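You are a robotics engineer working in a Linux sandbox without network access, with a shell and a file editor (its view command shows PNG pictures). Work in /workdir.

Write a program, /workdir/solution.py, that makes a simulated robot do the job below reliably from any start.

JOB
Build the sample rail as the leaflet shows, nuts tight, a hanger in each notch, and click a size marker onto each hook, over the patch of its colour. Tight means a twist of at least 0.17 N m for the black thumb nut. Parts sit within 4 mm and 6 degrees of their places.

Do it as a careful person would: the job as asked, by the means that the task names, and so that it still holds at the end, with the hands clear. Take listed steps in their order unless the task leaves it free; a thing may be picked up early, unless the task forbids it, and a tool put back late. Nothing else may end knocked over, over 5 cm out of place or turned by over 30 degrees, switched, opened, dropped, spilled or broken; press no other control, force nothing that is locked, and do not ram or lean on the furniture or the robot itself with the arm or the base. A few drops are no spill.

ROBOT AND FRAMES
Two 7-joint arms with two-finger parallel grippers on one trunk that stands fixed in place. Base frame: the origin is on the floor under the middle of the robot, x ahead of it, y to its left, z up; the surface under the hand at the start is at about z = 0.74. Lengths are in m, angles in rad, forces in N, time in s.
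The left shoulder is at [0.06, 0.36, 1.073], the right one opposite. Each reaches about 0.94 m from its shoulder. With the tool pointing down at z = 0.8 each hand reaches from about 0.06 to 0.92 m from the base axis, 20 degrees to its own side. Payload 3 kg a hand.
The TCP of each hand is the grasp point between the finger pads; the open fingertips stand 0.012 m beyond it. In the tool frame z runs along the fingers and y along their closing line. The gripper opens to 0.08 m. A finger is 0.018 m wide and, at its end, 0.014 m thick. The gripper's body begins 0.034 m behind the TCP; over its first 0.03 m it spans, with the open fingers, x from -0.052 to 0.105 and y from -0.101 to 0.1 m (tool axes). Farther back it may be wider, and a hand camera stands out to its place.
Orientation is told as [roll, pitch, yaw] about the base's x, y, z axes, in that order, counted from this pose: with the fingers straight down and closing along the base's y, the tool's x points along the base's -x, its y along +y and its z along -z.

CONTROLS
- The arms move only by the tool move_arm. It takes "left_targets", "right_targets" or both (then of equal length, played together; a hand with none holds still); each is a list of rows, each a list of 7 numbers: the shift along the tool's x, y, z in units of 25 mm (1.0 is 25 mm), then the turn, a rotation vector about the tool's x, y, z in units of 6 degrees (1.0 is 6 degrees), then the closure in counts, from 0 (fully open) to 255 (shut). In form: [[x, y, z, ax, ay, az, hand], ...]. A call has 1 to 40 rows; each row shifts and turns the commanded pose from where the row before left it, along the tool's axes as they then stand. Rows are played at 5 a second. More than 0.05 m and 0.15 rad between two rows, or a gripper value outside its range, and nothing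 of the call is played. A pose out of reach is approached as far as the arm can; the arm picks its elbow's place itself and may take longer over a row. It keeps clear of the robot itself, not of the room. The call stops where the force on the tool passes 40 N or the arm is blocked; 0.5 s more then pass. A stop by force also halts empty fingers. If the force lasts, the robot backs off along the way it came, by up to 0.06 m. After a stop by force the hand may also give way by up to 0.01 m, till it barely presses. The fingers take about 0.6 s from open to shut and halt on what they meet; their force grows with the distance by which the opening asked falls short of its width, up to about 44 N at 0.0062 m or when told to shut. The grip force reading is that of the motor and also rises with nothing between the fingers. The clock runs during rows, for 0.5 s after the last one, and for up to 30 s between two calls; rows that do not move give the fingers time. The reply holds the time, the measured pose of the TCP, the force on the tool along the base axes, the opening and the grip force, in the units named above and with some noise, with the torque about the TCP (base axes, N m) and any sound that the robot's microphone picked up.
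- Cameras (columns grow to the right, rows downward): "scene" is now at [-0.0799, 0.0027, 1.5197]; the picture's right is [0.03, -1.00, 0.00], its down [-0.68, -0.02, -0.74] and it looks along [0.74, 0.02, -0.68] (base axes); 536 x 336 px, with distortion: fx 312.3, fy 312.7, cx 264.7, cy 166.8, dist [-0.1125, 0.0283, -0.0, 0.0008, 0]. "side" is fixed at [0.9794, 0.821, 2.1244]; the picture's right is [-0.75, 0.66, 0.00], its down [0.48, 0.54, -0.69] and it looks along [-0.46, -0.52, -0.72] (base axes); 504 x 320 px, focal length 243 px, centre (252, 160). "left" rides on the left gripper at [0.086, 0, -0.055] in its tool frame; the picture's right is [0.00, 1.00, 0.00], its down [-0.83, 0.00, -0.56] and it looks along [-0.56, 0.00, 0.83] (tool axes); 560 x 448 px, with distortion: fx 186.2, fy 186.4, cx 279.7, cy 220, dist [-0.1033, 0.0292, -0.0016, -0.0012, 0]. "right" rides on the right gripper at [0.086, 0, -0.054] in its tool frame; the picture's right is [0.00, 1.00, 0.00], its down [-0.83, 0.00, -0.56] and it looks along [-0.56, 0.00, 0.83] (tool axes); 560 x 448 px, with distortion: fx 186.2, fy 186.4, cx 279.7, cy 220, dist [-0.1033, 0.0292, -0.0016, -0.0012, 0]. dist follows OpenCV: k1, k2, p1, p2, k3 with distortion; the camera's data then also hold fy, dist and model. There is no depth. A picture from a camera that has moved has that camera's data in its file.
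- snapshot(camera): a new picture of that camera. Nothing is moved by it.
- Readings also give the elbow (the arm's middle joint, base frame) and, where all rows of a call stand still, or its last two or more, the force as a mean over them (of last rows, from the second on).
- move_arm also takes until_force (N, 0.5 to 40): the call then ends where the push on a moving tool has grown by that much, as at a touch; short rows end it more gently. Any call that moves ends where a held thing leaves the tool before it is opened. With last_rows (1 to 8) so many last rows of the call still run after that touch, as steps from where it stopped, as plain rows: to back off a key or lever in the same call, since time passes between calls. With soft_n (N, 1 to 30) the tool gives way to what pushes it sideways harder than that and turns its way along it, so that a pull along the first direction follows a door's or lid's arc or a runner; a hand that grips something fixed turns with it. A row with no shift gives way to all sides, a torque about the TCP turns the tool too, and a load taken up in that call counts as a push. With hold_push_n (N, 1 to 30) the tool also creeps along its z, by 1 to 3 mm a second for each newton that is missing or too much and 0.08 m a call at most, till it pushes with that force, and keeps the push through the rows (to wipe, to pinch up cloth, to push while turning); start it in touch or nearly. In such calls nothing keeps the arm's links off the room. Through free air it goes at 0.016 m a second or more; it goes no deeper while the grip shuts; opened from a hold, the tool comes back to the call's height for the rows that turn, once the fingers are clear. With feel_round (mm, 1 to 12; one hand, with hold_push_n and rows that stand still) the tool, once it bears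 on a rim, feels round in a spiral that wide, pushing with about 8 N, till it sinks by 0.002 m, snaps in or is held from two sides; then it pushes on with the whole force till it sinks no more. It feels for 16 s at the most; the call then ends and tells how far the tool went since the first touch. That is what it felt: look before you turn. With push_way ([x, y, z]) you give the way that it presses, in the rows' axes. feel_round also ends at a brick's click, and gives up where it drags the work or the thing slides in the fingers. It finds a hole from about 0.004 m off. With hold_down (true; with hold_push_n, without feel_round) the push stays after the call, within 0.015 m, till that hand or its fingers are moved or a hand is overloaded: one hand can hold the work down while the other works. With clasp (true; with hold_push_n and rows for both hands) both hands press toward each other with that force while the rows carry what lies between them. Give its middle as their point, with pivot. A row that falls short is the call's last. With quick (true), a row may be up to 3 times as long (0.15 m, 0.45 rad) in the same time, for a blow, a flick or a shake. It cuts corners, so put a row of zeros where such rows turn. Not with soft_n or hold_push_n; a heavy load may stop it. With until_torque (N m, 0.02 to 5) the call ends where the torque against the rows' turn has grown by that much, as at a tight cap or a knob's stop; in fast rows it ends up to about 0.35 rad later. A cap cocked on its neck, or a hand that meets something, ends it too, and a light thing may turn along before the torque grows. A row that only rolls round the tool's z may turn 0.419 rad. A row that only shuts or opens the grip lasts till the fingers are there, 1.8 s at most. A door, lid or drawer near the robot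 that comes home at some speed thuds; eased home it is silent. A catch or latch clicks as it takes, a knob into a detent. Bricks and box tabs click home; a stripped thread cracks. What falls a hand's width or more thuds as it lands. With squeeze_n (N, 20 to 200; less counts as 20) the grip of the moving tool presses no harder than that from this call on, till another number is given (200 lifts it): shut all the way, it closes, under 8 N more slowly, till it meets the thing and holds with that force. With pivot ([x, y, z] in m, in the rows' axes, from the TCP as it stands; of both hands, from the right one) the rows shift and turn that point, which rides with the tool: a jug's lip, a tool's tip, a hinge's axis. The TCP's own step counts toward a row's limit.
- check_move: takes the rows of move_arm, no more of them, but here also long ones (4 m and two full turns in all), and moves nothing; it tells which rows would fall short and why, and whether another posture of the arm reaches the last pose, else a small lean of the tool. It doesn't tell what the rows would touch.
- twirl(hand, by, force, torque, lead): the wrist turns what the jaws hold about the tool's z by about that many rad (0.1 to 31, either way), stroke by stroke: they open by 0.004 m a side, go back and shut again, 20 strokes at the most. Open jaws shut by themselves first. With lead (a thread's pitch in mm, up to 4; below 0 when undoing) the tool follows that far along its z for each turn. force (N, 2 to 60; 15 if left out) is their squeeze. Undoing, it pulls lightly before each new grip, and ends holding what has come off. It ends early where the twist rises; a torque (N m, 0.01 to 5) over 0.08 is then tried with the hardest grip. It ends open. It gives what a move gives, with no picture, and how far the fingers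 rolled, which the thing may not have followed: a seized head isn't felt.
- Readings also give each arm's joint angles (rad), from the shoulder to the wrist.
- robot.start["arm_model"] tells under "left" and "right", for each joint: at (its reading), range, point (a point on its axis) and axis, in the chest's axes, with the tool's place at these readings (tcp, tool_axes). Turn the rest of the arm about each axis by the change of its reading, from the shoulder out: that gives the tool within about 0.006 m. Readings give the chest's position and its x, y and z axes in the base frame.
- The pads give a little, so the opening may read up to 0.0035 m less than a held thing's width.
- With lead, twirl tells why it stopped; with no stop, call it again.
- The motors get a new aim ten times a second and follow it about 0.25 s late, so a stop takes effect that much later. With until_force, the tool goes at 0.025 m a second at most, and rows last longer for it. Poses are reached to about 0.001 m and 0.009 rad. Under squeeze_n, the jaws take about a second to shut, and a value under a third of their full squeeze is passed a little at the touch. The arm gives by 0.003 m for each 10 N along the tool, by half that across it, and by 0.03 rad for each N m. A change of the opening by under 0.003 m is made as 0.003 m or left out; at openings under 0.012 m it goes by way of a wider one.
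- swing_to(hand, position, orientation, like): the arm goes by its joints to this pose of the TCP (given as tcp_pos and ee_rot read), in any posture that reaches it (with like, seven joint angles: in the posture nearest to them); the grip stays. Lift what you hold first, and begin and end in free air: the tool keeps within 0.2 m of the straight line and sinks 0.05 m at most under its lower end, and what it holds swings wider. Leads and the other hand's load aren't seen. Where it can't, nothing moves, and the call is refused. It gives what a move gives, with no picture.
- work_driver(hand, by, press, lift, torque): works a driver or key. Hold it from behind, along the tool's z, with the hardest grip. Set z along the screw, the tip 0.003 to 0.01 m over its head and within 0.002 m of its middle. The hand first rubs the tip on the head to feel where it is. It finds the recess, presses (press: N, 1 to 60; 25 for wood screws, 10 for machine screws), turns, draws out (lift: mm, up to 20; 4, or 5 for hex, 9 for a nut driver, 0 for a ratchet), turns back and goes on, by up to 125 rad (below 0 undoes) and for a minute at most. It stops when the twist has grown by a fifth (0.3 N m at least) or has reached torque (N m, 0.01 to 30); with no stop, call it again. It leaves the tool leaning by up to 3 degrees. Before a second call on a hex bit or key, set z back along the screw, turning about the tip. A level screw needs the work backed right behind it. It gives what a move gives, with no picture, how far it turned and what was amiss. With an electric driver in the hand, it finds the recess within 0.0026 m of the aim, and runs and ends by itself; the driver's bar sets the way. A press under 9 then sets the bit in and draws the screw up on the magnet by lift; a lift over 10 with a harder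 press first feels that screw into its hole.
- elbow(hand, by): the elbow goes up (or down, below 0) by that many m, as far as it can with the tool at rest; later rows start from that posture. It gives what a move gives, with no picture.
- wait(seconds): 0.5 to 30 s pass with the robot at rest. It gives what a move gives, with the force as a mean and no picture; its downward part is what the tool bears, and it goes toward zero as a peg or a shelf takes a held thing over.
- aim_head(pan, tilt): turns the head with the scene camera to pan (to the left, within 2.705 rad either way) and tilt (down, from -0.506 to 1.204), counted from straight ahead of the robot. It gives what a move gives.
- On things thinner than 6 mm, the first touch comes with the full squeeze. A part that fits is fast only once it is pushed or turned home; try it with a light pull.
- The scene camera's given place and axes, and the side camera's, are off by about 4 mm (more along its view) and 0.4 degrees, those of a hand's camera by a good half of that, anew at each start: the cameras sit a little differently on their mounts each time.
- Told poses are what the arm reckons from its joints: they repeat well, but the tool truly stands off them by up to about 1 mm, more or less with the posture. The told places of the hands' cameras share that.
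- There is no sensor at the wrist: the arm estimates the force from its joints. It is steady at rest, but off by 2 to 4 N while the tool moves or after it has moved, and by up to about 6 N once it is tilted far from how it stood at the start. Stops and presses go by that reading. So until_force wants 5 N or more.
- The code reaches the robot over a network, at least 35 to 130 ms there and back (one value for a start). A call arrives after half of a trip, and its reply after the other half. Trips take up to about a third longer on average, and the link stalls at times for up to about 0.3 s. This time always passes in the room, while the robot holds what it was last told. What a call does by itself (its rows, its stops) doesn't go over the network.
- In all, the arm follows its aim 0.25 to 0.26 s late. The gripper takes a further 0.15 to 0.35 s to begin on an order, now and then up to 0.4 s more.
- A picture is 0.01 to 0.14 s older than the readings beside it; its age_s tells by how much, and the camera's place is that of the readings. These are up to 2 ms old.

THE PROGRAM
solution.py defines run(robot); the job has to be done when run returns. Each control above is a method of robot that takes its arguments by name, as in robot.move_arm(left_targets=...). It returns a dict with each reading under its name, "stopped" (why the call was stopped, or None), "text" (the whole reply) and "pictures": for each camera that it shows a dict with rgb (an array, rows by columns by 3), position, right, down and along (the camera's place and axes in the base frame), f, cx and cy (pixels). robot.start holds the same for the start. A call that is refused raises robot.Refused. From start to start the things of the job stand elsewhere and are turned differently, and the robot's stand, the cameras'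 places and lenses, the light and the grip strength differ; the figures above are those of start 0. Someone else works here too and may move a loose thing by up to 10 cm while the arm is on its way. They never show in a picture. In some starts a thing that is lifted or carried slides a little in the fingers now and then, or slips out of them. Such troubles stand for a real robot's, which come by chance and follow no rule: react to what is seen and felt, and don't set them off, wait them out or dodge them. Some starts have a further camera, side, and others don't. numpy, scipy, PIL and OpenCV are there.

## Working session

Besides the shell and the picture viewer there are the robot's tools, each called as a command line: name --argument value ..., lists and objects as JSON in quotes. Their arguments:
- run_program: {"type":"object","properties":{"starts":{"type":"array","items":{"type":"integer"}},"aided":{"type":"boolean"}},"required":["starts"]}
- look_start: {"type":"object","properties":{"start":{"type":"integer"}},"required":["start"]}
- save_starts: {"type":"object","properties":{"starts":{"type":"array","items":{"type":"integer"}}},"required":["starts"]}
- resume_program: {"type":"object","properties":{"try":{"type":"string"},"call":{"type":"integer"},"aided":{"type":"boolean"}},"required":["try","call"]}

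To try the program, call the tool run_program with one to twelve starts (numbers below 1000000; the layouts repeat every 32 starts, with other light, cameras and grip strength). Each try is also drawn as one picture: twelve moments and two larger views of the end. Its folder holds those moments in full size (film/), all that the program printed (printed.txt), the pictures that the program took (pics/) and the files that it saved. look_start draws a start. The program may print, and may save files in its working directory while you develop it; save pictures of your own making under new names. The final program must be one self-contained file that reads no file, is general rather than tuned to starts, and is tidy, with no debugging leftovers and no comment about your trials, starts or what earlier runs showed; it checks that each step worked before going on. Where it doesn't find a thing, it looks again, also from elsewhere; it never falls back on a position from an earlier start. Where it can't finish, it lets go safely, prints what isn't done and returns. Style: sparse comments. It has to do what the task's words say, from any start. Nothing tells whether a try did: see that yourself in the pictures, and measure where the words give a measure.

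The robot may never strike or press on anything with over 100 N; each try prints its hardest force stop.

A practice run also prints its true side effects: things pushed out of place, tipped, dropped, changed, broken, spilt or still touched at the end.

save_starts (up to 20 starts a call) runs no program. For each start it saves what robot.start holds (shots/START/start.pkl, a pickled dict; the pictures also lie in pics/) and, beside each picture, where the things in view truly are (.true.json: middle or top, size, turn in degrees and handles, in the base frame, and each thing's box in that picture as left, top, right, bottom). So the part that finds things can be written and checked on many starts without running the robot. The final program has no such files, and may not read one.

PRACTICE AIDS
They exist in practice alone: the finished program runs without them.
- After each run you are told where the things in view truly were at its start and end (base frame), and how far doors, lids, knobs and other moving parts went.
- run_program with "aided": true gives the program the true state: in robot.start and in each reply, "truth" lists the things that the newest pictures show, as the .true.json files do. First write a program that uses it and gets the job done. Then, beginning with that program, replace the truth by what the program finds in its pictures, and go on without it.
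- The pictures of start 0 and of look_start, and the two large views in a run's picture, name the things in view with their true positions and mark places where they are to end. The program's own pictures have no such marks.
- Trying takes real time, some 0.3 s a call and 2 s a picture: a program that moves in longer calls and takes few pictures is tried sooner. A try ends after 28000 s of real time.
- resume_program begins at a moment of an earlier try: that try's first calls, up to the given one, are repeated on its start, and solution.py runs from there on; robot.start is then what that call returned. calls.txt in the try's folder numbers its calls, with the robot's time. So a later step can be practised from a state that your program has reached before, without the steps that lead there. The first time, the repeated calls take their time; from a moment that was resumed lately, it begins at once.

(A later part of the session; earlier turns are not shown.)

```bash
cd /workdir && cat src/25_finding.py src/30_arms.py
```

```text
# ---------------------------------------------------------------- finding things

def camera_mount(pictures, lens):
    """How a hand's camera sits off its told place, from the open finger pads in its pictures."""
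    still = dict(pictures[0], position=lens[:3, 3], right=lens[:3, 0], down=lens[:3, 1], along=lens[:3, 2],
                 rgb=np.median([p['rgb'] for p in pictures], axis=0))
    view = View(still)
    pad = view.colours(np.array([[(4 * MM, y, -3 * MM) for y in (-45 * MM, 45 * MM)]])).mean()
    rough, _ = fit(PADS, np.eye(4), [View(dict(still, rgb=np.minimum(still['rgb'], 1.5 * pad + 10)))], 3, 0)
    exact, _ = fit(PADS, rough, [view], 0.5, 0)
    return frame(-lens[:3, :3].T @ exact[:3, 3])


class Grid:
    """Square cells over a piece of the table."""

    def __init__(self, low, high, cell):
        self.low, self.cell = np.array(low, float), cell
        self.xy = np.stack(np.meshgrid(*(np.arange(a, b, cell) for a, b in zip(low, high)), indexing='ij'), -1)
        self.shape = self.xy.shape[:2]

    def at(self, z):
        return np.dstack([self.xy, np.full(self.shape, z)])

    def seen(self, view, z, others=()):
        points = self.at(z)[::4, ::4]
        seen = view.sees(points.reshape(-1, 3), others).reshape(points.shape[:2])
        return cv2.resize(seen.astype(np.float32), self.shape[::-1]) > 0.99

    def peaks(self, scores, apart, count):
        """The cells of the highest local maxima."""
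        cells = np.argwhere((scores == ndimage.maximum_filter(scores, 2 * int(apart / self.cell) + 1)) & (scores > 0))
        return [tuple(c) for c in cells[np.argsort(-scores[tuple(cells.T)])[:count]]]

    def merge(self, views, z, measure, others=()):
        """The mean of a measure over the views that show each cell."""
        points, seen = self.at(z), [self.seen(view, z, others) for view in views]
        return sum(s * measure(view, view.pixels(points)) for s, view in zip(seen, views)) / (sum(seen) + 0.3)

    def match(self, field, places, weights, yaws, count, spins=0):
        """Where weighted places (complex numbers) cover the most of a field, as poses at height 0."""
        spectrum, scores = fft.fft2(field), []
        for spin in np.exp(1j * np.asarray(yaws)):
            cells, stamp = np.round(places * spin / self.cell), np.zeros(self.shape, complex)
            np.add.at(stamp, (cells.real.astype(int) % self.shape[0], cells.imag.astype(int) % self.shape[1]),
                      weights * spin ** spins)
            scores.append(np.float32(fft.ifft2(spectrum * fft.fft2(stamp).conj()).real))
        best = np.argmax(scores, axis=0)
        return [flat(*self.xy[c], 0, yaws[best[c]]) for c in self.peaks(np.max(scores, axis=0), 12 * MM, count)]


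def edge_field(view, uv):
    """Clearness and doubled direction of the edges in a resampled picture, as complex numbers."""
    image = np.log(cv2.GaussianBlur(view.read(view.rgb, uv), (0, 0), 0.8) + 20)
    field = ((np.gradient(image, axis=0) + 1j * np.gradient(image, axis=1)) ** 2).sum(2)
    return field / (np.abs(field) + 0.08 ** 2)


def dark_field(view, uv):
    return np.log(110 / (view.read(view.rgb, uv).max(2) + 10))


def tint_field(tint):
    return lambda view, uv: view.read(view.mask(tint), uv)


def search_edges(shape, rest, views, grid, yaws, count, others=(), level=None, within=1):
    """Likely poses of a shape that lies as in `rest` but for its place and yaw, by the edges of its upper side."""
    points, along = apply(rest, shape.points), unit(shape.tangents @ rest[:3, :3].T)
    keep = (np.abs(along[:, 2]) < 0.7) & (((shape.normals @ rest[2, :3]).max(1) > 0.4) | ~shape.normals.any((1, 2)))
    level = np.median(points[keep, 2]) if level is None else level
    keep &= np.abs(points[:, 2] - level) < 4.5 * MM
    places, directions = points[keep, :2] @ [1, 1j], along[keep, :2] @ [1, 1j]
    field = grid.merge(views, level, edge_field, others) * within
    return [pose @ rest for pose in grid.match(field, places, -directions ** 2, np.asarray(yaws) * DEG, count, 2)]


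def search_patch(field, grid, half, rim, yaws, count):
    """Likely poses of a rectangle within which a field is high, and low on a rim around it."""
    places = Grid(-np.add(half, rim), np.add(half, rim), grid.cell).xy.reshape(-1, 2) + grid.cell / 2
    inside = (np.abs(places) < half).all(1)
    return grid.match(field, places @ [1, 1j], inside / inside.sum() - ~inside / (~inside).sum(), np.asarray(yaws) * DEG, count)


def best_fit(shape, starts, views, shifts, turns, others=()):
    return max((fit(shape, start, views, shifts, turns, others=others, tries=40) for start in starts),
               key=lambda found: found[1], default=(None, 0.0))


def marker_guesses(colour, place, views):
    """Poses near `place` in which a marker's outline matches the blots of its colour."""
    angles = np.arange(24) * 15 * DEG
    ways, blots = np.array([np.cos(angles), np.sin(angles)]), []
    for view in views:
        centre, size = view.pixels(place), view.focal[0] / np.linalg.norm(place - view.eye) * MM
        labels, _ = ndimage.label(cv2.morphologyEx(view.mask(colour), cv2.MORPH_OPEN, np.ones((3, 3))))
        cells = np.argwhere(labels)[:, ::-1]
        ids, away = labels[labels > 0], np.linalg.norm(cells - centre, axis=1) / size
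        cells = cells[np.isin(ids, ids[away < 12]) & (away < 40)]
        if len(cells) > (8 * size) ** 2 and view.sees(place + MARKER.corners).all():
            blots.append((view, size, (cells @ ways).max(0) + 1.5))
    if not blots:
        return []
    axes = Rotation.from_matrix([rot(Z * yaw) @ rot(a * 90 * DEG) for a in (Z, X, Y) for yaw in angles[:12]])
    places, core = np.tile(place, (len(axes), 1)), MARKER.corners - 1.5 * MM * np.sign(MARKER.corners)
    for k in range(16):
        arms = core @ axes.as_matrix().transpose(0, 2, 1)
        nudged = places[:, None] + arms + np.array([0 * arms, *(0 * arms + MM * a for a in np.eye(3)),
                                                    *(np.cross(0.05 * a, arms) for a in np.eye(3))])
        reach = np.concatenate([((view.pixels(nudged) @ ways).max(2) - edge) / size + 1 for view, size, edge in blots], 2)
        miss, rates = reach[0], (reach[1:] - reach[0]).transpose(1, 0, 2)
        weights = 1 / (1 + (miss / np.where(miss > 0, 1, 2) / max(1, 4 - k / 2)) ** 2)
        stiffness = np.diag([0.1, 0.1, 0.5, *[30 if k < 6 else 1] * 2, 0.1])
        step = -np.linalg.solve((rates * weights[:, None]) @ rates.transpose(0, 2, 1) + stiffness,
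                                rates @ (weights * miss)[:, :, None])[:, :, 0]
        places, axes = places + MM * step[:, :3], Rotation.from_rotvec(0.05 * step[:, 3:]) * axes
    costs = np.minimum(np.abs(miss), 3).mean(1)
    guesses = []
    for k in np.argsort(costs):
        if all(np.abs(np.diag(axes[k].as_matrix().T @ g[:3, :3])).min() < 0.97 for g in guesses):
            guesses.append(frame(places[k], axes[k].as_matrix()))
    return guesses[:5]


def face_shades(pose, views, axis, sign):
    """For each view of a marker's face: its weight, and the brightness of the middle's extremes against the rim."""
    half = MARKER.corners.max(0)
    long, short = (k for k in range(3) if k != axis)
    points = np.zeros((11, 11, 3))
    points[..., axis] = sign * half[axis]
    points[..., long], points[..., short] = np.meshgrid(np.linspace(-0.6, 0.6, 11) * half[long],
                                                        np.linspace(-0.8, 0.8, 11) * half[short])
    points = apply(pose, points)
    for view in views:
        sight = view.eye - points[5, 5]
        facing = sign * pose[:3, axis] @ unit(sight)
        if facing > 0.25 and view.sees(points[5]).all():
            shade = view.colours(points)
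            rim = max(np.median(shade[row], axis=0).sum() for row in (0, -1))
            yield (facing * 0.12 / np.linalg.norm(sight)) ** 2, np.median(shade[3:8].sum(2), axis=1).min() / rim, \
                np.percentile(shade[2:9].min(2), 90) * 3 / rim


def fit_marker(colour, place, views, others=()):
    """A marker's pose with its slot along -z, how well it matches, and how clearly the slot's side shows."""
    found = []
    for guess in marker_guesses(colour, place, views):
        pose, score = fit(MARKER, guess, views, 1, 4, others=others, tries=40)
        digits = [(weight, (white > 0.9) == (axis == 1)) for axis in range(3) for sign in (-1, 1)
                  for weight, _, white in face_shades(pose, views, axis, sign)]
        agree = sum(w * ok for w, ok in digits) / (sum(w for w, _ in digits) + 1e-6)
        slot = sum(-sign * weight * np.clip((0.78 - dark) / 0.15, -1, 1) for sign in (-1, 1)
                   for weight, dark, _ in face_shades(pose, views, 2, sign))
        found.append((score + 0.2 * (agree - 1), pose if slot > 0 else pose @ turn(X, np.pi), abs(slot)))
    score, pose, slot = max(found, key=lambda f: f[0], default=(0.0, None, 0.0))
    return pose, score, slot


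def nearest(views, place):
    return sorted((v for v in views if v.sees(place[None])[0]), key=lambda v: np.linalg.norm(v.eye - place))[:3]


def fit_nut(place, views, others=()):
    """A nut near `place`, level or leaning; what isn't black gets no score."""
    starts = [frame(place, rot(a * 18 * DEG)) for a in (0 * X, X, -X, Y, -Y)]
    pose, score = best_fit(NUT, starts, views, 4.5, (6, 6, 0), others)
    top = apply(pose, ring(8, 6) * MM)[None]
    return pose, score * all(np.median(v.colours(top).max(2)) < 0.75 * np.median(v.rgb) for v in views)


def fit_hanger(pose, views, others=()):
    """A hanger that stands on its bar near `pose`, upright or leaning."""
    bar = pose @ shift(z=-HANGER_DROP)
    return fit(HANGER, pose, views, (3, 1.5, 0.5), (5, 0, 1), bar, others)


# ---------------------------------------------------------------- arms

STRETCHED = 0.5


class Chain:
    """An arm's joints, for telling which tool poses it reaches and where its links then lie."""

    def __init__(self, model, chest):
        self.zero = np.array(model['at'])
        self.low, self.high = np.array(model['range']).T
        self.points = apply(chest, model['point'])
        self.axes = unit(model['axis']) @ chest[:3, :3].T
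        self.tool = chest @ frame(model['tcp'], np.array(model['tool_axes']).T)
        self.shoulder = self.points[0]

    def forward(self, angles):
        """Tool poses, joint points and joint axes for rows of joint angles."""
        poses = np.tile(np.eye(4), (len(angles), 1, 1))
        points, axes = np.zeros((2, len(angles), 7, 3))
        for k, (point, axis) in enumerate(zip(self.points, self.axes)):
            points[:, k], axes[:, k] = poses[:, :3, :3] @ point + poses[:, :3, 3], poses[:, :3, :3] @ axis
            joint = np.tile(np.eye(4), (len(angles), 1, 1))
            joint[:, :3, :3] = Rotation.from_rotvec(np.outer(angles[:, k] - self.zero[k], axis)).as_matrix()
            joint[:, :3, 3] = point - joint[:, :3, :3] @ point
            poses = poses @ joint
        return poses @ self.tool, points, axes

    def solve(self, goals):
        """For each goal, the least room (rad) left to a joint's stop or to a stretched elbow, and the joint points."""
        goals = np.reshape(goals, (-1, 4, 4))
        angles = np.tile(np.r_[0, 0.5, 0, 1.5, 0, 1.1, 0], (len(goals), 1))
        angles[:, 0] = np.arctan2(*(goals[:, 1::-1, 3] - self.shoulder[1::-1]).T) * self.axes[0, 2]
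        for k in range(24):
            poses, points, axes = self.forward(angles)
            twist = Rotation.from_matrix(goals[:, :3, :3] @ poses[:, :3, :3].transpose(0, 2, 1)).as_rotvec()
            if k == 0:
                angles[:, 6] += (twist * axes[:, 6]).sum(1)
                continue
            miss = np.c_[goals[:, :3, 3] - poses[:, :3, 3], 0.3 * twist]
            rates = np.concatenate([np.cross(axes, poses[:, None, :3, 3] - points), 0.3 * axes], 2)
            drift = -0.3 * (k < 16) * angles * [0, 0, 1, 0, 0.2, 0, 0]
            rest = miss - (drift[:, None] @ rates)[:, 0]
            pull = np.linalg.solve(rates.transpose(0, 2, 1) @ rates + 2e-4 * np.eye(6), rest[:, :, None])
            change = drift + (rates @ pull)[:, :, 0]
            angles += change / np.maximum(np.abs(change).max(1, keepdims=True) / 0.4, 1)
            angles[:, 3] = np.maximum(angles[:, 3], STRETCHED)
        middle = (self.low + self.high) / 2
        angles = middle + wrap(angles - middle)
        room = np.minimum(angles - self.low, self.high - angles).min(1)
        room = np.minimum(room, angles[:, 3] - STRETCHED) - 50 * np.linalg.norm(miss, axis=1)
        return room, points


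class Arm:
    """One arm with its gripper and camera.

    `aim` is the pose that it was last told, `hold` the pose of the held thing in the tool's frame.
    """

    def __init__(self, body, side):
        self.body, self.side = body, side
        start = body.robot.start
        self.chain = Chain(start['arm_model'][side], frame(start['chest position'], np.array(start['chest axes']).T))
        self.aim, self.closure, self.grip, self.hold = self.pose, 0, None, None
        picture = start['pictures'][side]
        self.lens = inv(self.pose) @ View(picture).told
        self.mount = camera_mount([picture], self.lens)

    def reading(self, name):
        return np.array(self.body.readings[f'{self.side}_{name}'], float)

    @property
    def pose(self):
        return frame(self.reading('tcp_pos'), Rotation.from_euler('xyz', self.reading('ee_rot')).as_matrix() @ TOOL_DOWN)

    @property
    def gap(self):
        return float(self.reading('finger_gap'))

    @property
    def held(self):
        return self.grip and self.grip.thing

    def pieces(self, pose):
        return gripper(pose, self.gap) + ([(self.held.shape, pose @ self.hold)] if self.held else [])

    def range_to(self, point):
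        return np.linalg.norm((point - self.chain.shoulder)[:2])

    def look(self):
        view = View(self.body.snapshot(self.side), self.mount)
        view.tool = view.told @ inv(self.lens)
        view.blocks = gripper(view.tool, self.gap)[:-1]
        return view

    def lean_and_spin(self, pose):
        """A pose's tilt from upright and its turn about the tool, counted within the wrist's travel."""
        lean = aligning(-Z, pose[:3, 2])
        middle = heading(pose[:3, 3] - self.chain.shoulder) - np.sign(self.chain.shoulder[1]) * 45 * DEG
        return rotvec(lean), middle + wrap(heading(lean.T @ -pose[:3, 0]) - middle)

    def way(self, start, goal, step, swing):
        (lean, spin), (end_lean, end_spin) = self.lean_and_spin(start), self.lean_and_spin(goal)
        angle = np.linalg.norm(end_lean - lean) + abs(end_spin - spin)
        count = max(1, int(np.ceil(max(distance(start, goal) / step, angle / swing))))
        return [frame(start[:3, 3] + t * (goal[:3, 3] - start[:3, 3]),
                      rot(lean + t * (end_lean - lean)) @ rot(Z * (spin + t * (end_spin - spin))) @ TOOL_DOWN)
                for t in np.arange(1, count + 1) / count]

    def play(self, poses, **options):
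        """Sends the tool through these poses, one a row. Returns why it was stopped, if it was."""
        steps = [inv(a) @ b for a, b in zip([self.aim, *poses], poses)]
        rows = [[*map(float, s[:3, 3] / 0.025), *map(float, rotvec(s) / (6 * DEG)), self.closure] for s in steps]
        self.aim = poses[-1]
        for k in range(0, len(rows), 40):
            reply = self.body.call('move_arm', **{f'{self.side}_targets': rows[k:k + 40]}, **options)
            if reply['stopped'] or 'out of reach' in reply['text']:
                self.aim = self.pose
                return reply['stopped'] or 'out of reach'
        return None

    def move(self, *goals, step=48 * MM, swing=0.145, rest=0, **options):
        poses = []
        for start, goal in zip([self.aim, *goals], goals):
            poses += poses[-1:] + self.way(start, goal, step, swing)
        return self.play(poses + poses[-1:] * rest, **options)

    def settle(self, goal, within=0.4 * MM):
        """Takes out what is left between the tool and a goal in free air."""
        for _ in range(3):
            self.aim = self.pose
            if distance(self.aim, goal) < within and np.linalg.norm(rotvec(inv(self.aim) @ goal)) < 0.008:
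                return
            self.move(goal, step=10 * MM)
        self.aim = self.pose

    def open(self, gap=0.08, **options):
        self.closure = round(255 * float(np.clip(1 - gap / 0.08, 0, 1)))
        return self.play([self.aim] * 2, **options)


class Body:
    """The robot with its latest readings."""

    def __init__(self, robot):
        self.robot, self.readings = robot, dict(robot.start)
        self.arms = [Arm(self, 'left'), Arm(self, 'right')]
        self.heard = ''

    def call(self, name, **arguments):
        try:
            reply = getattr(self.robot, name)(**arguments)
        except self.robot.Refused as refusal:
            raise Trouble(f'{name} was refused: {refusal}') from refusal
        self.readings.update(reply)
        self.heard += ''.join(line for line in reply['text'].splitlines() if line.startswith('heard'))
        return reply

    def snapshot(self, camera):
        return self.call('snapshot', camera=camera)['pictures'][camera]

    def nearer_arm(self, point):
        return min(self.arms, key=lambda arm: arm.range_to(point))
```

```bash
cd /workdir && cat src/40_scene.py
```

```text
# ---------------------------------------------------------------- the scene

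LEVELS = (RIB_TOP, 0.0, BOARD_TOP)
LYING = turn(Y, 90 * DEG)
ON_SIDE = turn(X, 90 * DEG)
FIT_NEEDED = 0.42


class Thing:
    def __init__(self, name, shape, pose, built=False):
        self.name, self.shape, self.pose, self.built = name, shape, pose, built
        self.certainty = 1.0

    @property
    def centre(self):
        return apply(self.pose, self.shape.middle)

    def away(self, points):
        """How far points lie outside the rectangle that the thing covers."""
        return (np.abs(apply(inv(self.pose), points) - self.shape.middle) - self.shape.half)[..., :2].max(-1)


def bounds(pieces):
    corners = [apply(pose, shape.corners) for shape, pose in pieces]
    return np.reshape([(c.min(0), c.max(0)) for c in corners], (-1, 2, 3))


class Scene:
    """What is known to be on the table."""

    def __init__(self):
        self.things, self.front, self.patches = [], None, None
        self.grid = Grid((0.45, -0.72), (1.1, 0.72), 3 * MM)

    def loose(self, name):
        return [t for t in self.things if t.name == name and not t.built]

    def built(self, name):
        return [t for t in self.things if t.name == name and t.built]

    def the(self, name):
        for thing in self.things:
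            if thing.name == name:
                return thing
        raise Trouble(f'the {name} is not to be seen')

    @property
    def surface(self):
        """The cells between the table's front edge and the things at its back."""
        cells = self.grid.at(TABLE)
        behind = (cells[..., 0] > self.the('leaflet').pose[0, 3] - 20 * MM) & (cells[..., 1] > self.the('leaflet').pose[1, 3] - 0.22)
        return (cells[..., 0] > self.front + 8 * MM) & ~behind

    def others(self, *skip):
        return [(t.shape, t.pose) for t in self.things if t not in skip]

    def clearance(self, pieces, *skip, enough=25 * MM):
        """How far these (shape, pose) pieces keep from the table and from all things but `skip`."""
        others = self.others(*skip)
        own, theirs = bounds(pieces), bounds(others)
        least = min(enough, own[:, 0, 2].min() - TABLE)
        apart = np.maximum(own[:, None, 0] - theirs[:, 1], theirs[:, 0] - own[:, None, 1]).max(2)
        for i, j in np.argwhere(apart < least):
            (shape, pose), (other, place) = pieces[i], others[j]
            between = inv(place) @ pose
            least = min(other.least_gap(apply(between, shape.points), least),
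                        shape.least_gap(apply(inv(between), other.points), least))
        return least

    def support(self, point):
        """The height above the table of what lies under a point."""
        for name, level in (('board', BOARD_TOP), ('rack', BOARD_TOP), ('foot', PLATE_TOP)):
            if self.the(name).away(point) < 0:
                return level
        return 0.0

    def note(self, name, shape, pose, score, needed=FIT_NEEDED):
        """Adds a thing if its fit is good and its place is not taken."""
        if score > needed and self.clearance([(shape, shift(z=6 * MM) @ pose)]) > -3 * MM:
            self.things.append(Thing(name, shape, pose))
            return True
        return False

    def update(self, views, overview):
        """Finds all things anew but those that are built, which stay with the foot."""
        known = {t.name: t.pose for t in self.things}
        built, self.things = [t for t in self.things if t.built], []
        self.find_fixtures(views, overview, known)
        moved = self.the('foot').pose @ inv(known.get('foot', np.eye(4)))
        for thing in built:
            thing.pose = moved @ thing.pose
        self.things += built
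        self.find_hangers(views)
        for _ in range(2 - len(self.built('post'))):
            self.find_bar('post', POST, [LYING], views)
        if not self.built('rail'):
            self.find_bar('rail', RAIL, [np.eye(4), ON_SIDE, ON_SIDE @ ON_SIDE], views)
        for colour in COLOURS:
            if not self.built(colour):
                self.find_marker(colour, views)
        self.find_nuts(views)

    def find_fixtures(self, views, overview, known):
        on_table, grid = shift(z=TABLE), self.grid

        def find(name, shape, starts, shifts=(4, 4, 0), turns=(0, 0, 1.5), seen=views):
            pose, score = best_fit(shape, starts + ([known[name]] if name in known else []), seen, shifts, turns)
            if name in known and (score < 0.3 or distance(pose, known[name]) < 6 * MM):
                pose, score = known[name], 1.0
            self.note(name, shape, pose, score, 0.3)

        find('foot', FOOT, search_edges(FOOT, on_table, views, grid, range(0, 360, 2), 3))
        foot = self.the('foot').pose
        behind = Grid((foot[0, 3] + 0.06, -0.5), (1.3, 0.5), grid.cell)
        find('leaflet', LEAFLET, search_edges(LEAFLET, on_table @ turn(Y, 29 * DEG), [overview, *views], behind,
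                                              range(-20, 21, 2), 6, level=TABLE), (4, 25, 0), (0, 1, 1.5), [overview, *views])
        self.things.append(Thing('clutter', CLUTTER, frame(self.the('leaflet').pose[:3, 3])))
        find('board', BOARD, search_edges(BOARD, on_table, views, grid, range(-44, 45, 2), 3, self.others()))
        wood = grid.merge(views, TABLE + BOARD_TOP, tint_field('wood'))
        wood *= self.the('board').away(grid.at(TABLE)) > 10 * MM
        find('rack', RACK, [on_table @ pose for pose in search_patch(ndimage.grey_closing(wood, 10), grid, RACK.half[:2],
                                                                   20 * MM, range(-44, 45, 2), 3)], (5, 5, 0), (0, 0, 2))
        if self.front is None:
            self.find_front(views)
        if self.patches is None:
            places = apply(foot, PATCHES)
            votes = [[sum(v.read(v.mask(c), v.pixels(p[None, None]))[0, 0] for v in views) for c in COLOURS] for p in places]
            self.patches = [COLOURS[k] for k in linear_sum_assignment(votes, maximize=True)[1]]

    def find_front(self, views):
        """The table's front edge. It lies before whatever stands on the table."""
        self.front = min(apply(t.pose, t.shape.corners)[:, 0].min() for t in self.things if t.name != 'foot')
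        grid = Grid((self.front - 0.2, -0.72), (self.front - 6 * MM, 0.72), self.grid.cell)
        edge, score = best_fit(EDGE, search_edges(EDGE, shift(z=TABLE), views, grid, [0], 3), views, (3, 0, 0), (0, 0, 0.5))
        if score > FIT_NEEDED:
            self.front = apply(edge, EDGE.points)[:, 0].max()

    def find_hangers(self, views):
        rack = self.the('rack').pose
        slots = [rack @ shift(0, k * HANGER_PITCH, BOARD_TOP + HANGER_DROP) for k in np.arange(6) - 2.5]
        found = [fit_hanger(slot, views) for slot in slots]
        for pose, score in sorted(found, key=lambda f: -f[1])[:6 - len(self.built('hanger'))]:
            if score > 0.3:
                self.things.append(Thing('hanger', HANGER, pose))

    def find_bar(self, name, shape, attitudes, views):
        cells = self.grid.at(TABLE)
        on_board = self.the('board').away(cells) < 5 * MM
        on_table = self.surface & (np.min([self.the(n).away(cells) for n in ('board', 'rack', 'foot')], axis=0) > 10 * MM)
        found = []
        for level, attitude in itertools.product(LEVELS, attitudes):
            starts = search_edges(shape, resting(shape, attitude, level), views, self.grid, range(0, 180, 2), 4,
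                                  self.others(), within=on_board if level else on_table)
            starts = [s for s in starts if self.clearance([(shape, shift(z=6 * MM) @ s)]) > 0][:3]
            if shape is POST:
                starts += [turned_about(apply(s, Z * POST_LENGTH / 2), rot(Z * np.pi), s) for s in starts]
            found.append(best_fit(shape, starts, views, (4, 4, 1), (0.5, 0.5, 1.5), self.others()))
            if found[-1][1] > 0.55 and self.note(name, shape, *found[-1]):
                return
        any(self.note(name, shape, *f) for f in sorted(found, key=lambda f: -f[1]))

    def find_marker(self, colour, views):
        field = self.grid.merge(views, TABLE + 18 * MM, tint_field(colour), self.others())
        field *= np.linalg.norm(self.grid.xy - apply(self.the('foot').pose, PATCHES[self.patches.index(colour)])[:2], axis=2) > 0.025
        for spot in search_patch(field * self.surface, self.grid, (9 * MM, 9 * MM), 30 * MM, [0], 3):
            place = spot[:3, 3] + Z * (TABLE + 16 * MM)
            if self.note(colour, MARKER, *fit_marker(colour, place, nearest(views, place))[:2], 0.25):
                return

    def find_nuts(self, views):
        field = self.grid.merge(views, TABLE + 16 * MM, dark_field, self.others())
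        spots = search_patch(field * self.surface, self.grid, (9 * MM, 9 * MM), 12 * MM, [0], 8)
        places = [spot[:3, 3] + Z * (TABLE + 12 * MM) for spot in spots]
        found = [fit_nut(place, nearest(views, place), self.others()) for place in places]
        for pose, score in sorted(found, key=lambda f: -f[1]):
            if len(self.built('nut') + self.loose('nut')) < 2:
                self.note('nut', NUT, pose, score, 0.3)

    def refit(self, thing, views):
        """Measures a thing anew near its known pose. Returns how well it matches."""
        others = self.others(thing)
        if thing.name in COLOURS and not thing.built:
            pose, score, thing.certainty = fit_marker(thing.name, thing.centre, views, others)
        elif thing.name == 'nut' and not thing.built:
            pose, score = fit_nut(thing.centre, views, others)
        else:
            return self.refine(thing, views, 2)
        if score > 0.3:
            thing.pose = pose
            return self.refine(thing, views)
        return score

    def refine(self, thing, views, slack=1.0):
        """Corrects a thing's pose within the freedom that its seat leaves it. Returns how well it matches."""
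        start, axes, shifts, turns = thing.pose, None, (1.5, 1.5, 1), (1, 1, 1)
        if thing.name == 'foot':
            shifts, turns = (2, 2, 0), (0, 0, 1)
        elif thing.name == 'hanger' and thing.built:
            axes, shifts, turns = start, (1, 1, 0.7), (1, 1, 2)
        elif thing.name == 'hanger':
            axes, shifts, turns = start @ shift(z=-HANGER_DROP), (1.5, 0.7, 0.2), (2.5, 0, 0.5)
        elif thing.name == 'post' and thing.built:
            axes, shifts, turns = start, (0.7, 0.7, 0.5), (0.5, 0.5, 1.5)
        elif thing.name == 'rail' and thing.built:
            axes, shifts, turns = start, (1, 1, 0.5), (0.5, 0.1, 0.3)
        elif thing.shape in (NUT, MARKER):
            turns = (3, 3, 3 * (thing.shape is MARKER))
        level = None if thing.built or axes is not None else self.levelled(thing)
        if level is not None:
            start, shifts, turns = level, (*shifts[:2], 0), (0, 0, turns[2])
        pose, score = fit(thing.shape, start, views, np.multiply(shifts, slack), np.multiply(turns, slack), axes,
                          self.others(thing), tries=60)
        if score > 0.3:
            thing.pose = pose
        return score

    def levelled(self, thing):
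        """The pose in which a thing lies flat on its support, if it nearly does."""
        axes = np.r_[thing.pose[:3, :3].T, -thing.pose[:3, :3].T]
        up = axes[axes[:, 2].argmax()]
        pose = turned_about(thing.centre, aligning(up, Z), thing.pose)
        under = bounds([(thing.shape, pose)])[0, 0, 2] - TABLE
        level = self.support(thing.centre) * (thing.name != 'foot')
        if thing.shape in (POST, RAIL) and level and under > (level + RIB_TOP) / 2:
            level = RIB_TOP
        if angle_between(up, Z) * thing.shape.radius < 2.2 * MM + 0.02 * thing.shape.radius and abs(under - level) < 3 * MM:
            return shift(z=level - under) @ pose
        return None
```

```bash
cd /workdir && cat src/50_handling.py src/60_foot.py
```

```text
# ---------------------------------------------------------------- handling

PARK = (0.45, 0.5, 1.08)
SURVEYS = (((0.68, 0.38, 1.03), (0.66, 0.12, 1.02), (0.66, -0.08, 1.0), (0.69, -0.36, 1.0)),
           ((0.62, 0.28, 1.06), (0.56, 0.05, 1.0), (0.56, -0.2, 0.99), (0.76, -0.28, 0.99), (0.66, -0.48, 0.99)))
HOVER = 45 * MM
TOUCH = 10


class Grip:
    """A way to take a thing: the pads shut along `axis` on `point`, with the fingertips `depth` below it."""

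    def __init__(self, thing, point, axis, width, depth, tilt, cost=0.0):
        self.thing, self.point, self.axis, self.width, self.depth = thing, point, axis, width, depth
        self.tilt, self.cost = tilt * DEG, cost
        self.opening = max(width + 9 * MM, 20 * MM)

    @property
    def pose(self):
        across = self.thing.pose[:3, :3] @ self.axis
        slope = np.clip(across[2], -10 * DEG, 10 * DEG)
        rise = 12 * MM * np.cos(self.tilt) + 10 * MM * abs(np.sin(self.tilt)) - self.depth
        axes = rot(Z * (heading(across) - 90 * DEG)) @ rot(X * slope) @ rot(Y * self.tilt) @ TOOL_DOWN
        return frame(apply(self.thing.pose, self.point) + Z * rise, axes)

    def hold(self, tool):
        """The thing's pose in the tool's frame once the pads have shut on it."""
        hold = inv(tool) @ self.thing.pose
        point = apply(hold, self.point)
        return shift(y=-point[1]) @ turned_about(point, aligning(hold[:3, :3] @ self.axis, Y), hold)


class Worker:
    """Moves, looks, takes and sets down."""

    def __init__(self, robot):
        self.body, self.scene = Body(robot), Scene()

    def awkwardness(self, arm, poses):
        """A cost for each tool pose, endless where the arm or its wrist has no room."""
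        costs = []
        for pose, room, joints in zip(poses, *arm.chain.solve(poses)):
            wrist = [(WRIST, frame(joints[5], pose[:3, :3]))]
            free = room > 0.04 and self.scene.clearance(wrist, arm.held) > 5 * MM
            twist = wrap(arm.lean_and_spin(pose)[1] - heading(pose[:3, 3] - arm.chain.shoulder))
            costs.append(max(0.0, 1 - room / 0.35) ** 2 + 0.15 * twist ** 2 if free else np.inf)
        return np.array(costs)

    def raised(self, arm, pose, height):
        """A pose lifted to a height, and drawn toward the shoulder as far as the reach demands."""
        if pose[2, 3] >= height:
            return pose
        inward = unit((arm.chain.shoulder - pose[:3, 3]) * (1, 1, 0))
        poses = [frame(inward * d + Z * (height - pose[2, 3])) @ pose for d in np.arange(0, 0.15, 0.015)]
        return poses[np.argmax(arm.chain.solve(poses)[0] > 0.04)]

    def route(self, arm, goal):
        """The lowest way up, across and down on which the gripper and its load keep clear."""
        def room(pose):
            return self.scene.clearance(arm.pieces(pose), arm.held)

        def clear(start, end, needed):
            return all(room(p) > needed for p in arm.way(start, end, 15 * MM, 0.1))

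        leaving, arriving = (min(room(p), 15 * MM) - 2 * MM for p in (arm.aim, goal))
        for height in np.r_[0, np.arange(min(arm.aim[2, 3], goal[2, 3]) + 0.03, 1.2, 0.04)]:
            up, over = self.raised(arm, arm.aim, height), self.raised(arm, goal, height)
            across = 15 * MM if height else max(min(leaving, arriving), 8 * MM)
            if clear(up, over, across) and clear(arm.aim, up, leaving) and clear(over, goal, arriving):
                return [p for p in (up, over) if p is not arm.aim and p is not goal] + [goal]
        raise Trouble('there is no clear way for the arm')

    def park(self, arm):
        place = np.multiply(PARK, (1, np.sign(arm.chain.shoulder[1]), 1))
        if np.linalg.norm(arm.aim[:3, 3] - place) > 0.02:
            self.move(arm, *self.route(arm, tool_pose(place)))

    def move(self, arm, *goals, **options):
        stopped = arm.move(*goals, **options)
        if stopped and (stopped != 'out of reach' or distance(arm.pose, goals[-1]) > 10 * MM):
            raise Trouble(f'the {arm.side} arm was stopped: {stopped}')

    def travel(self, arm, goal):
        for other in self.body.arms:
            if other is not arm:
                self.park(other)
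        self.move(arm, *self.route(arm, goal), rest=2)

    def survey(self, needed):
        """Finds everything on the table; looks again from elsewhere while something that is needed is missing."""
        views = []
        for places in SURVEYS:
            for place in places:
                arm = self.body.nearer_arm(place)
                self.travel(arm, tool_pose(place))
                views.append(arm.look())
            self.park(arm)
            try:
                self.scene.update(views, View(self.body.snapshot('scene')))
            except Trouble:
                if places is SURVEYS[-1]:
                    raise
                continue
            if all(len(self.scene.loose(name)) >= needed.count(name) for name in needed):
                return

    def look_at(self, arm, point, turned, back=55 * MM):
        """A view of a point, with the camera swung by `turned` degrees off the line from the shoulder."""
        ahead = heading(point - arm.chain.shoulder)
        options = list(itertools.product((0, -20, 20, -40, 40), (0, 15, 30), (0, 35, 70)))
        poses = [frame(point, rot(Z * ahead) @ rot(Y * -lean * DEG)) @ tool_pose(Z * (back + more * MM), (turned + swing) * DEG)
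                 for swing, lean, more in options]
        costs = self.awkwardness(arm, poses) + np.abs(options) @ (0.04, 0.02, 0.02)
        for k in np.argsort(costs):
            if costs[k] < np.inf and self.scene.clearance(arm.pieces(poses[k])) > 15 * MM:
                self.travel(arm, poses[k])
                return arm.look()
        raise Trouble('a place is out of sight')

    def inspect(self, arm, thing, point=None, back=55 * MM):
        """Measures a thing from two sides, and the loose things next to it. Returns the views."""
        point = thing.centre if point is None else point
        if arm.gap < 0.05:
            arm.open()
        views = [self.look_at(arm, point, turned, back) for turned in (35, -35)]
        score = self.scene.refit(thing, views)
        if score > 0.3 and thing.certainty < 0.5:
            top = thing.pose[:3, 2]
            turned = wrap(heading(top) - heading(point - arm.chain.shoulder), np.pi) / DEG
            views.append(self.look_at(arm, thing.centre, turned, 40 * MM))
            score = self.scene.refit(thing, views)
        if score < FIT_NEEDED:
            raise Trouble(f'the {thing.name} is not where it was')
        for other in self.scene.things:
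            if other.shape in (NUT, MARKER) and not other.built and 0 < np.linalg.norm(other.centre - thing.centre) < 0.06:
                self.scene.refit(other, views)
        return views

    def tightness(self, pieces_at, *skip):
        """A cost for how near the gripper comes to things at these poses, endless where it touches."""
        room = min(self.scene.clearance(pieces, *skip, enough=8 * MM) for pieces in pieces_at)
        return ((8 * MM - room) / (4 * MM)) ** 2 if room > -0.5 * MM else np.inf

    def choose(self, arm, grips, goals):
        """The grip and the goal of the thing that cost the least together, of those that can be done."""
        def cost_at(grip, pose):
            return self.tightness([gripper(pose @ shift(z=-back), grip.opening) for back in (0, 0.012, 0.026, HOVER)], grip.thing)

        best = (np.inf, None, None)
        costs = self.awkwardness(arm, [g.pose for g in grips]) + [g.cost for g in grips] if grips else []
        for k in np.argsort(costs):
            grip, cost = grips[k], costs[k]
            if cost >= best[0]:
                break
            cost += cost_at(grip, grip.pose)
            hold = grip.hold(grip.pose)
            options = [(extra, goal) for extra, goal in goals(grip) if cost + extra < best[0]]
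            if not options:
                continue
            tools = [goal @ inv(hold) for _, goal in options]
            totals = cost + self.awkwardness(arm, tools) + [extra for extra, _ in options]
            for j in np.argsort(totals):
                if totals[j] < best[0]:
                    best = min(best, (totals[j] + cost_at(grip, tools[j]), grip, options[j][1]), key=lambda b: b[0])
        if best[1] is None:
            raise Trouble('no grip will do')
        return best[1:]

    def grasp(self, arm, grip, views=()):
        """Looks once more from just above, then shuts the fingers on the thing."""
        thing = grip.thing
        arm.open(grip.opening)
        self.travel(arm, grip.pose @ shift(z=-HOVER))
        view = arm.look()
        self.scene.refine(thing, [*views, view], 1 if views else 2)
        if fit(thing.shape, thing.pose, [view], 0.5, 0.2, others=self.scene.others(thing), tries=4)[1] < 0.3:
            raise Trouble(f'the {thing.name} is not where it was')
        self.move(arm, grip.pose @ shift(z=-0.7 * HOVER), step=15 * MM)
        if arm.move(grip.pose, step=5 * MM, until_force=TOUCH):
            if distance(arm.pose, grip.pose) > 3 * MM:
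                raise Trouble(f'something is in the way to the {thing.name}')
            arm.move(shift(z=1 * MM) @ arm.pose)
        tool = arm.pose
        arm.open(0, squeeze_n=200)
        if not -3.5 * MM < arm.gap - grip.width < 2.5 * MM:
            arm.open(grip.opening)
            raise Trouble(f'the {thing.name} is not between the pads')
        arm.grip, arm.hold = grip, grip.hold(tool)

    def take(self, arm, grip, views=()):
        self.grasp(arm, grip, views)
        self.move(arm, self.raised(arm, arm.aim, arm.aim[2, 3] + 25 * MM), step=12 * MM)

    def check_hold(self, arm):
        """Measures how the held thing sits in the fingers. Returns the view."""
        thing = arm.held
        if arm.gap < max(arm.grip.width - 6 * MM, 1 * MM):
            raise Trouble(f'the {thing.name} slipped out')
        view = arm.look()
        shifts, turns = (1, 0.2, 2.5), (0.2, 1.5 if thing.shape in (POST, RAIL, HANGER) else 4, 0.2)
        pose, score = fit(thing.shape, view.tool @ arm.hold, [view], shifts, turns, view.tool)
        if score > 0.3:
            arm.hold = inv(view.tool) @ pose
        view.blocks.append((thing.shape, view.tool @ arm.hold))
        return view

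    def bring(self, arm, pose):
        """Takes the held thing exactly to a pose near by."""
        self.move(arm, pose @ inv(arm.hold), step=15 * MM)
        arm.settle(pose @ inv(arm.hold))

    def lower(self, arm, goal, entry):
        """Lowers the held thing into a seat that it meets `entry` above its goal. Tells whether it went in."""
        def left():
            return (arm.pose @ arm.hold)[2, 3] - goal[2, 3]

        def sink():
            arm.move(shift(z=-left() - 3 * MM) @ arm.aim, step=min(entry / 4, 4 * MM), until_force=8)
            arm.aim = arm.pose
            return left() < min(entry / 2, 4 * MM)

        self.bring(arm, shift(z=entry + 3 * MM) @ goal)
        if sink():
            return True
        arm.play([arm.aim] * 2, hold_push_n=10, feel_round=4, push_way=list(-arm.aim[2, :3]))
        arm.aim = arm.pose
        return sink()

    def release(self, arm, back=HOVER):
        arm.held.pose = arm.pose @ arm.hold
        opening, arm.grip = arm.grip.opening, None
        arm.open(opening)
        self.move(arm, arm.aim @ shift(z=-back), step=20 * MM)

    def set_down(self, arm, goal):
        self.travel(arm, shift(z=30 * MM) @ goal @ inv(arm.hold))
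        self.check_hold(arm)
        self.move(arm, shift(z=12 * MM) @ goal @ inv(arm.hold), step=15 * MM)
        if arm.move(goal @ inv(arm.hold), step=3 * MM, until_force=7):
            arm.move(shift(z=1 * MM) @ arm.pose)
        self.release(arm)

    def recover(self):
        """Leaves both hands empty and clear: what they still hold goes back where it lay."""
        for arm in self.body.arms:
            arm.aim = arm.pose
            if arm.held and arm.gap < 1 * MM:
                self.scene.things.remove(arm.held)
                arm.grip = None
            elif arm.held and arm.held.name == 'foot':
                self.release(arm)
            elif arm.held:
                self.set_down(arm, arm.held.pose)
            self.park(arm)
            arm.open()


# ---------------------------------------------------------------- walking the foot into reach

HEEL, THREADING = FOOT.half[0], 145 * MM
SWEEPS = [(end, way * 6 * MM * drive, way * 3.5 * DEG * (not drive)) for end in (-1, 1) for drive in (0, 1) for way in (-1, 1)]


def walked(place, spin, end, drive, angle):
    """The foot's middle and direction (complex numbers) once one end has pushed it or swung it about the other."""
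    turned = spin * np.exp(1j * angle)
    return place + drive * spin + end * HEEL * (turned - spin), turned


class Floorplan:
    """Where the foot may go, and how well each place suits the building."""

    def __init__(self, scene, arms):
        self.front, self.grid = scene.front, Grid((0.3, -0.8), (1.3, 0.8), 3 * MM)
        self.left, self.right = (arm.chain.shoulder[:2] @ [1, 1j] for arm in arms)
        points = np.concatenate([apply(pose, shape.points) for shape, pose in scene.others(scene.the('foot'))])
        self.low_room, self.high_room = (self.room(points[chosen]) for chosen in (points[:, 2] < 0.795, points[:, 2] > 0.795))
        palms = [apply(t.pose, np.outer(np.linspace(-0.1, 0.1, 30), Y)) for t in scene.loose('hanger') + scene.loose('rail')]
        self.pick_room = self.room(np.concatenate(palms or [np.zeros((1, 3))]))
        rim = FOOT.points[FOOT.points[:, 2] < 1 * MM][:, :2] @ [1, 1j]
        self.rim = np.r_[rim[::8], FOOT.corners[FOOT.corners[:, 2] == 0][:, :2] @ [1, 1j]]

    def cells(self, places):
        return tuple(np.clip(((part - low) / self.grid.cell + 0.5).astype(int), 0, size - 1)
                     for part, low, size in zip((places.real, places.imag), self.grid.low, self.grid.shape))

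    def room(self, points):
        free = np.ones(self.grid.shape, bool)
        free[self.cells(points[:, :2] @ [1, 1j])] = False
        return np.float32(ndimage.distance_transform_edt(free) * self.grid.cell)

    def margin(self, place, spin):
        return np.min([self.low_room[self.cells(place + spin * point)] for point in self.rim], axis=0)

    def flaws(self, place, spin):
        """The foot is to stand across the table, with every notch in reach of both arms and room to thread hangers."""
        leftward = spin * np.sign(spin.imag)
        near, far = place + leftward * NOTCHES[-1], place - leftward * NOTCHES[-1]
        sockets = [place + end * leftward * SOCKET_X for end in (1, -1)]
        stretch = [np.abs(near - self.right), np.abs(far - self.left), np.abs(sockets[0] - self.right) - 0.045,
                   np.abs(near - 1j * spin * THREADING - self.left)]
        crowding = [self.front + 0.065 - place.real, *(self.front + 0.03 - socket.real for socket in sockets),
                    *(0.06 - self.pick_room[self.cells(socket)] for socket in sockets),
                    *(0.05 - self.high_room[self.cells(near - 1j * spin * d)] for d in (-0.12, 0.1, 0.18, THREADING + 0.12))]
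        return ((np.maximum(np.subtract(stretch, 0.77), 0) / (25 * MM)) ** 2).sum(0) \
            + ((np.maximum(crowding, 0) / (12 * MM)) ** 2).sum(0) + (np.angle(leftward / 1j) / (20 * DEG)) ** 2

    def allowed(self, place, spin, end):
        """How far along each row of poses a hand can take the foot by this end."""
        socket, heel = place + end * SOCKET_X * spin, place - end * HEEL * spin
        margin = self.margin(place, spin)
        free = ((np.minimum(np.abs(socket - self.left), np.abs(socket - self.right)) < 0.81)
                & (margin >= np.minimum(margin[:, :1], 9 * MM)) & (self.high_room[self.cells(socket)] > 0.06)
                & (place.real > self.front + 0.05) & (heel.real - FOOT.half[1] * np.abs(spin.imag) > self.front + 8 * MM))
        palms = [np.min([self.high_room[self.cells(socket + way * spin * d)] for d in (-0.085, -0.045, 0.045, 0.085)], axis=0) > 0.035
                 for way in (1, 1j)]
        return np.any([np.cumprod(free & palm, axis=1) for palm in palms], axis=0)

    def plan(self, pose):
        """The moves (end, drive, angle) to the place that is best for its number of moves, and that place's flaws."""
        place, spin = np.array([pose[:2, 3] @ [1, 1j]]), np.array([pose[:2, 0] @ [1, 1j]])
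        paths, seen, counts = [[]], np.zeros(0, complex), np.arange(27)
        best = (self.flaws(place, spin)[0], [])
        for depth in range(1, 15):
            if depth >= best[0] + len(best[1]) or not paths:
                break
            found = []
            for k, (end, drive, angle) in enumerate(SWEEPS):
                p, s = walked(place[:, None], spin[:, None], end, drive * counts, angle * counts)
                parent, count = np.nonzero(self.allowed(p, s, end))
                found.append((p[parent, count], s[parent, count], parent, count, np.full(len(count), k)))
            p, s, parent, count, sweep = (np.concatenate(part) for part in zip(*found))
            flaws = self.flaws(p, s)
            order = np.argsort(flaws)
            keys = (np.round(p / (10 * MM)) + 1000 * np.round(np.angle(s) / (5 * DEG)))[order]
            first = np.sort(np.unique(keys, return_index=True)[1])
            first = first[~np.isin(keys[first], seen) | (first == 0)][:2500]
            seen, kept = np.r_[seen, keys[first]], order[first]
            place, spin = p[kept], s[kept]
            paths = [paths[parent[i]] + [np.multiply(SWEEPS[sweep[i]], (1, count[i], count[i]))] for i in kept]
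            if paths and flaws[kept[0]] + depth < best[0] + len(best[1]):
                best = (flaws[kept[0]], paths[0])
        return best[1], best[0]


def foot_way(pose, end, drive, angle):
    """The foot's poses along a move."""
    shares = np.linspace(0, 1, 2 + int(abs(drive) / (15 * MM) + abs(angle) / (3 * DEG)))
    return [pose @ shift(x=share * drive - end * HEEL) @ turn(Z, share * angle) @ shift(x=end * HEEL) for share in shares]
```

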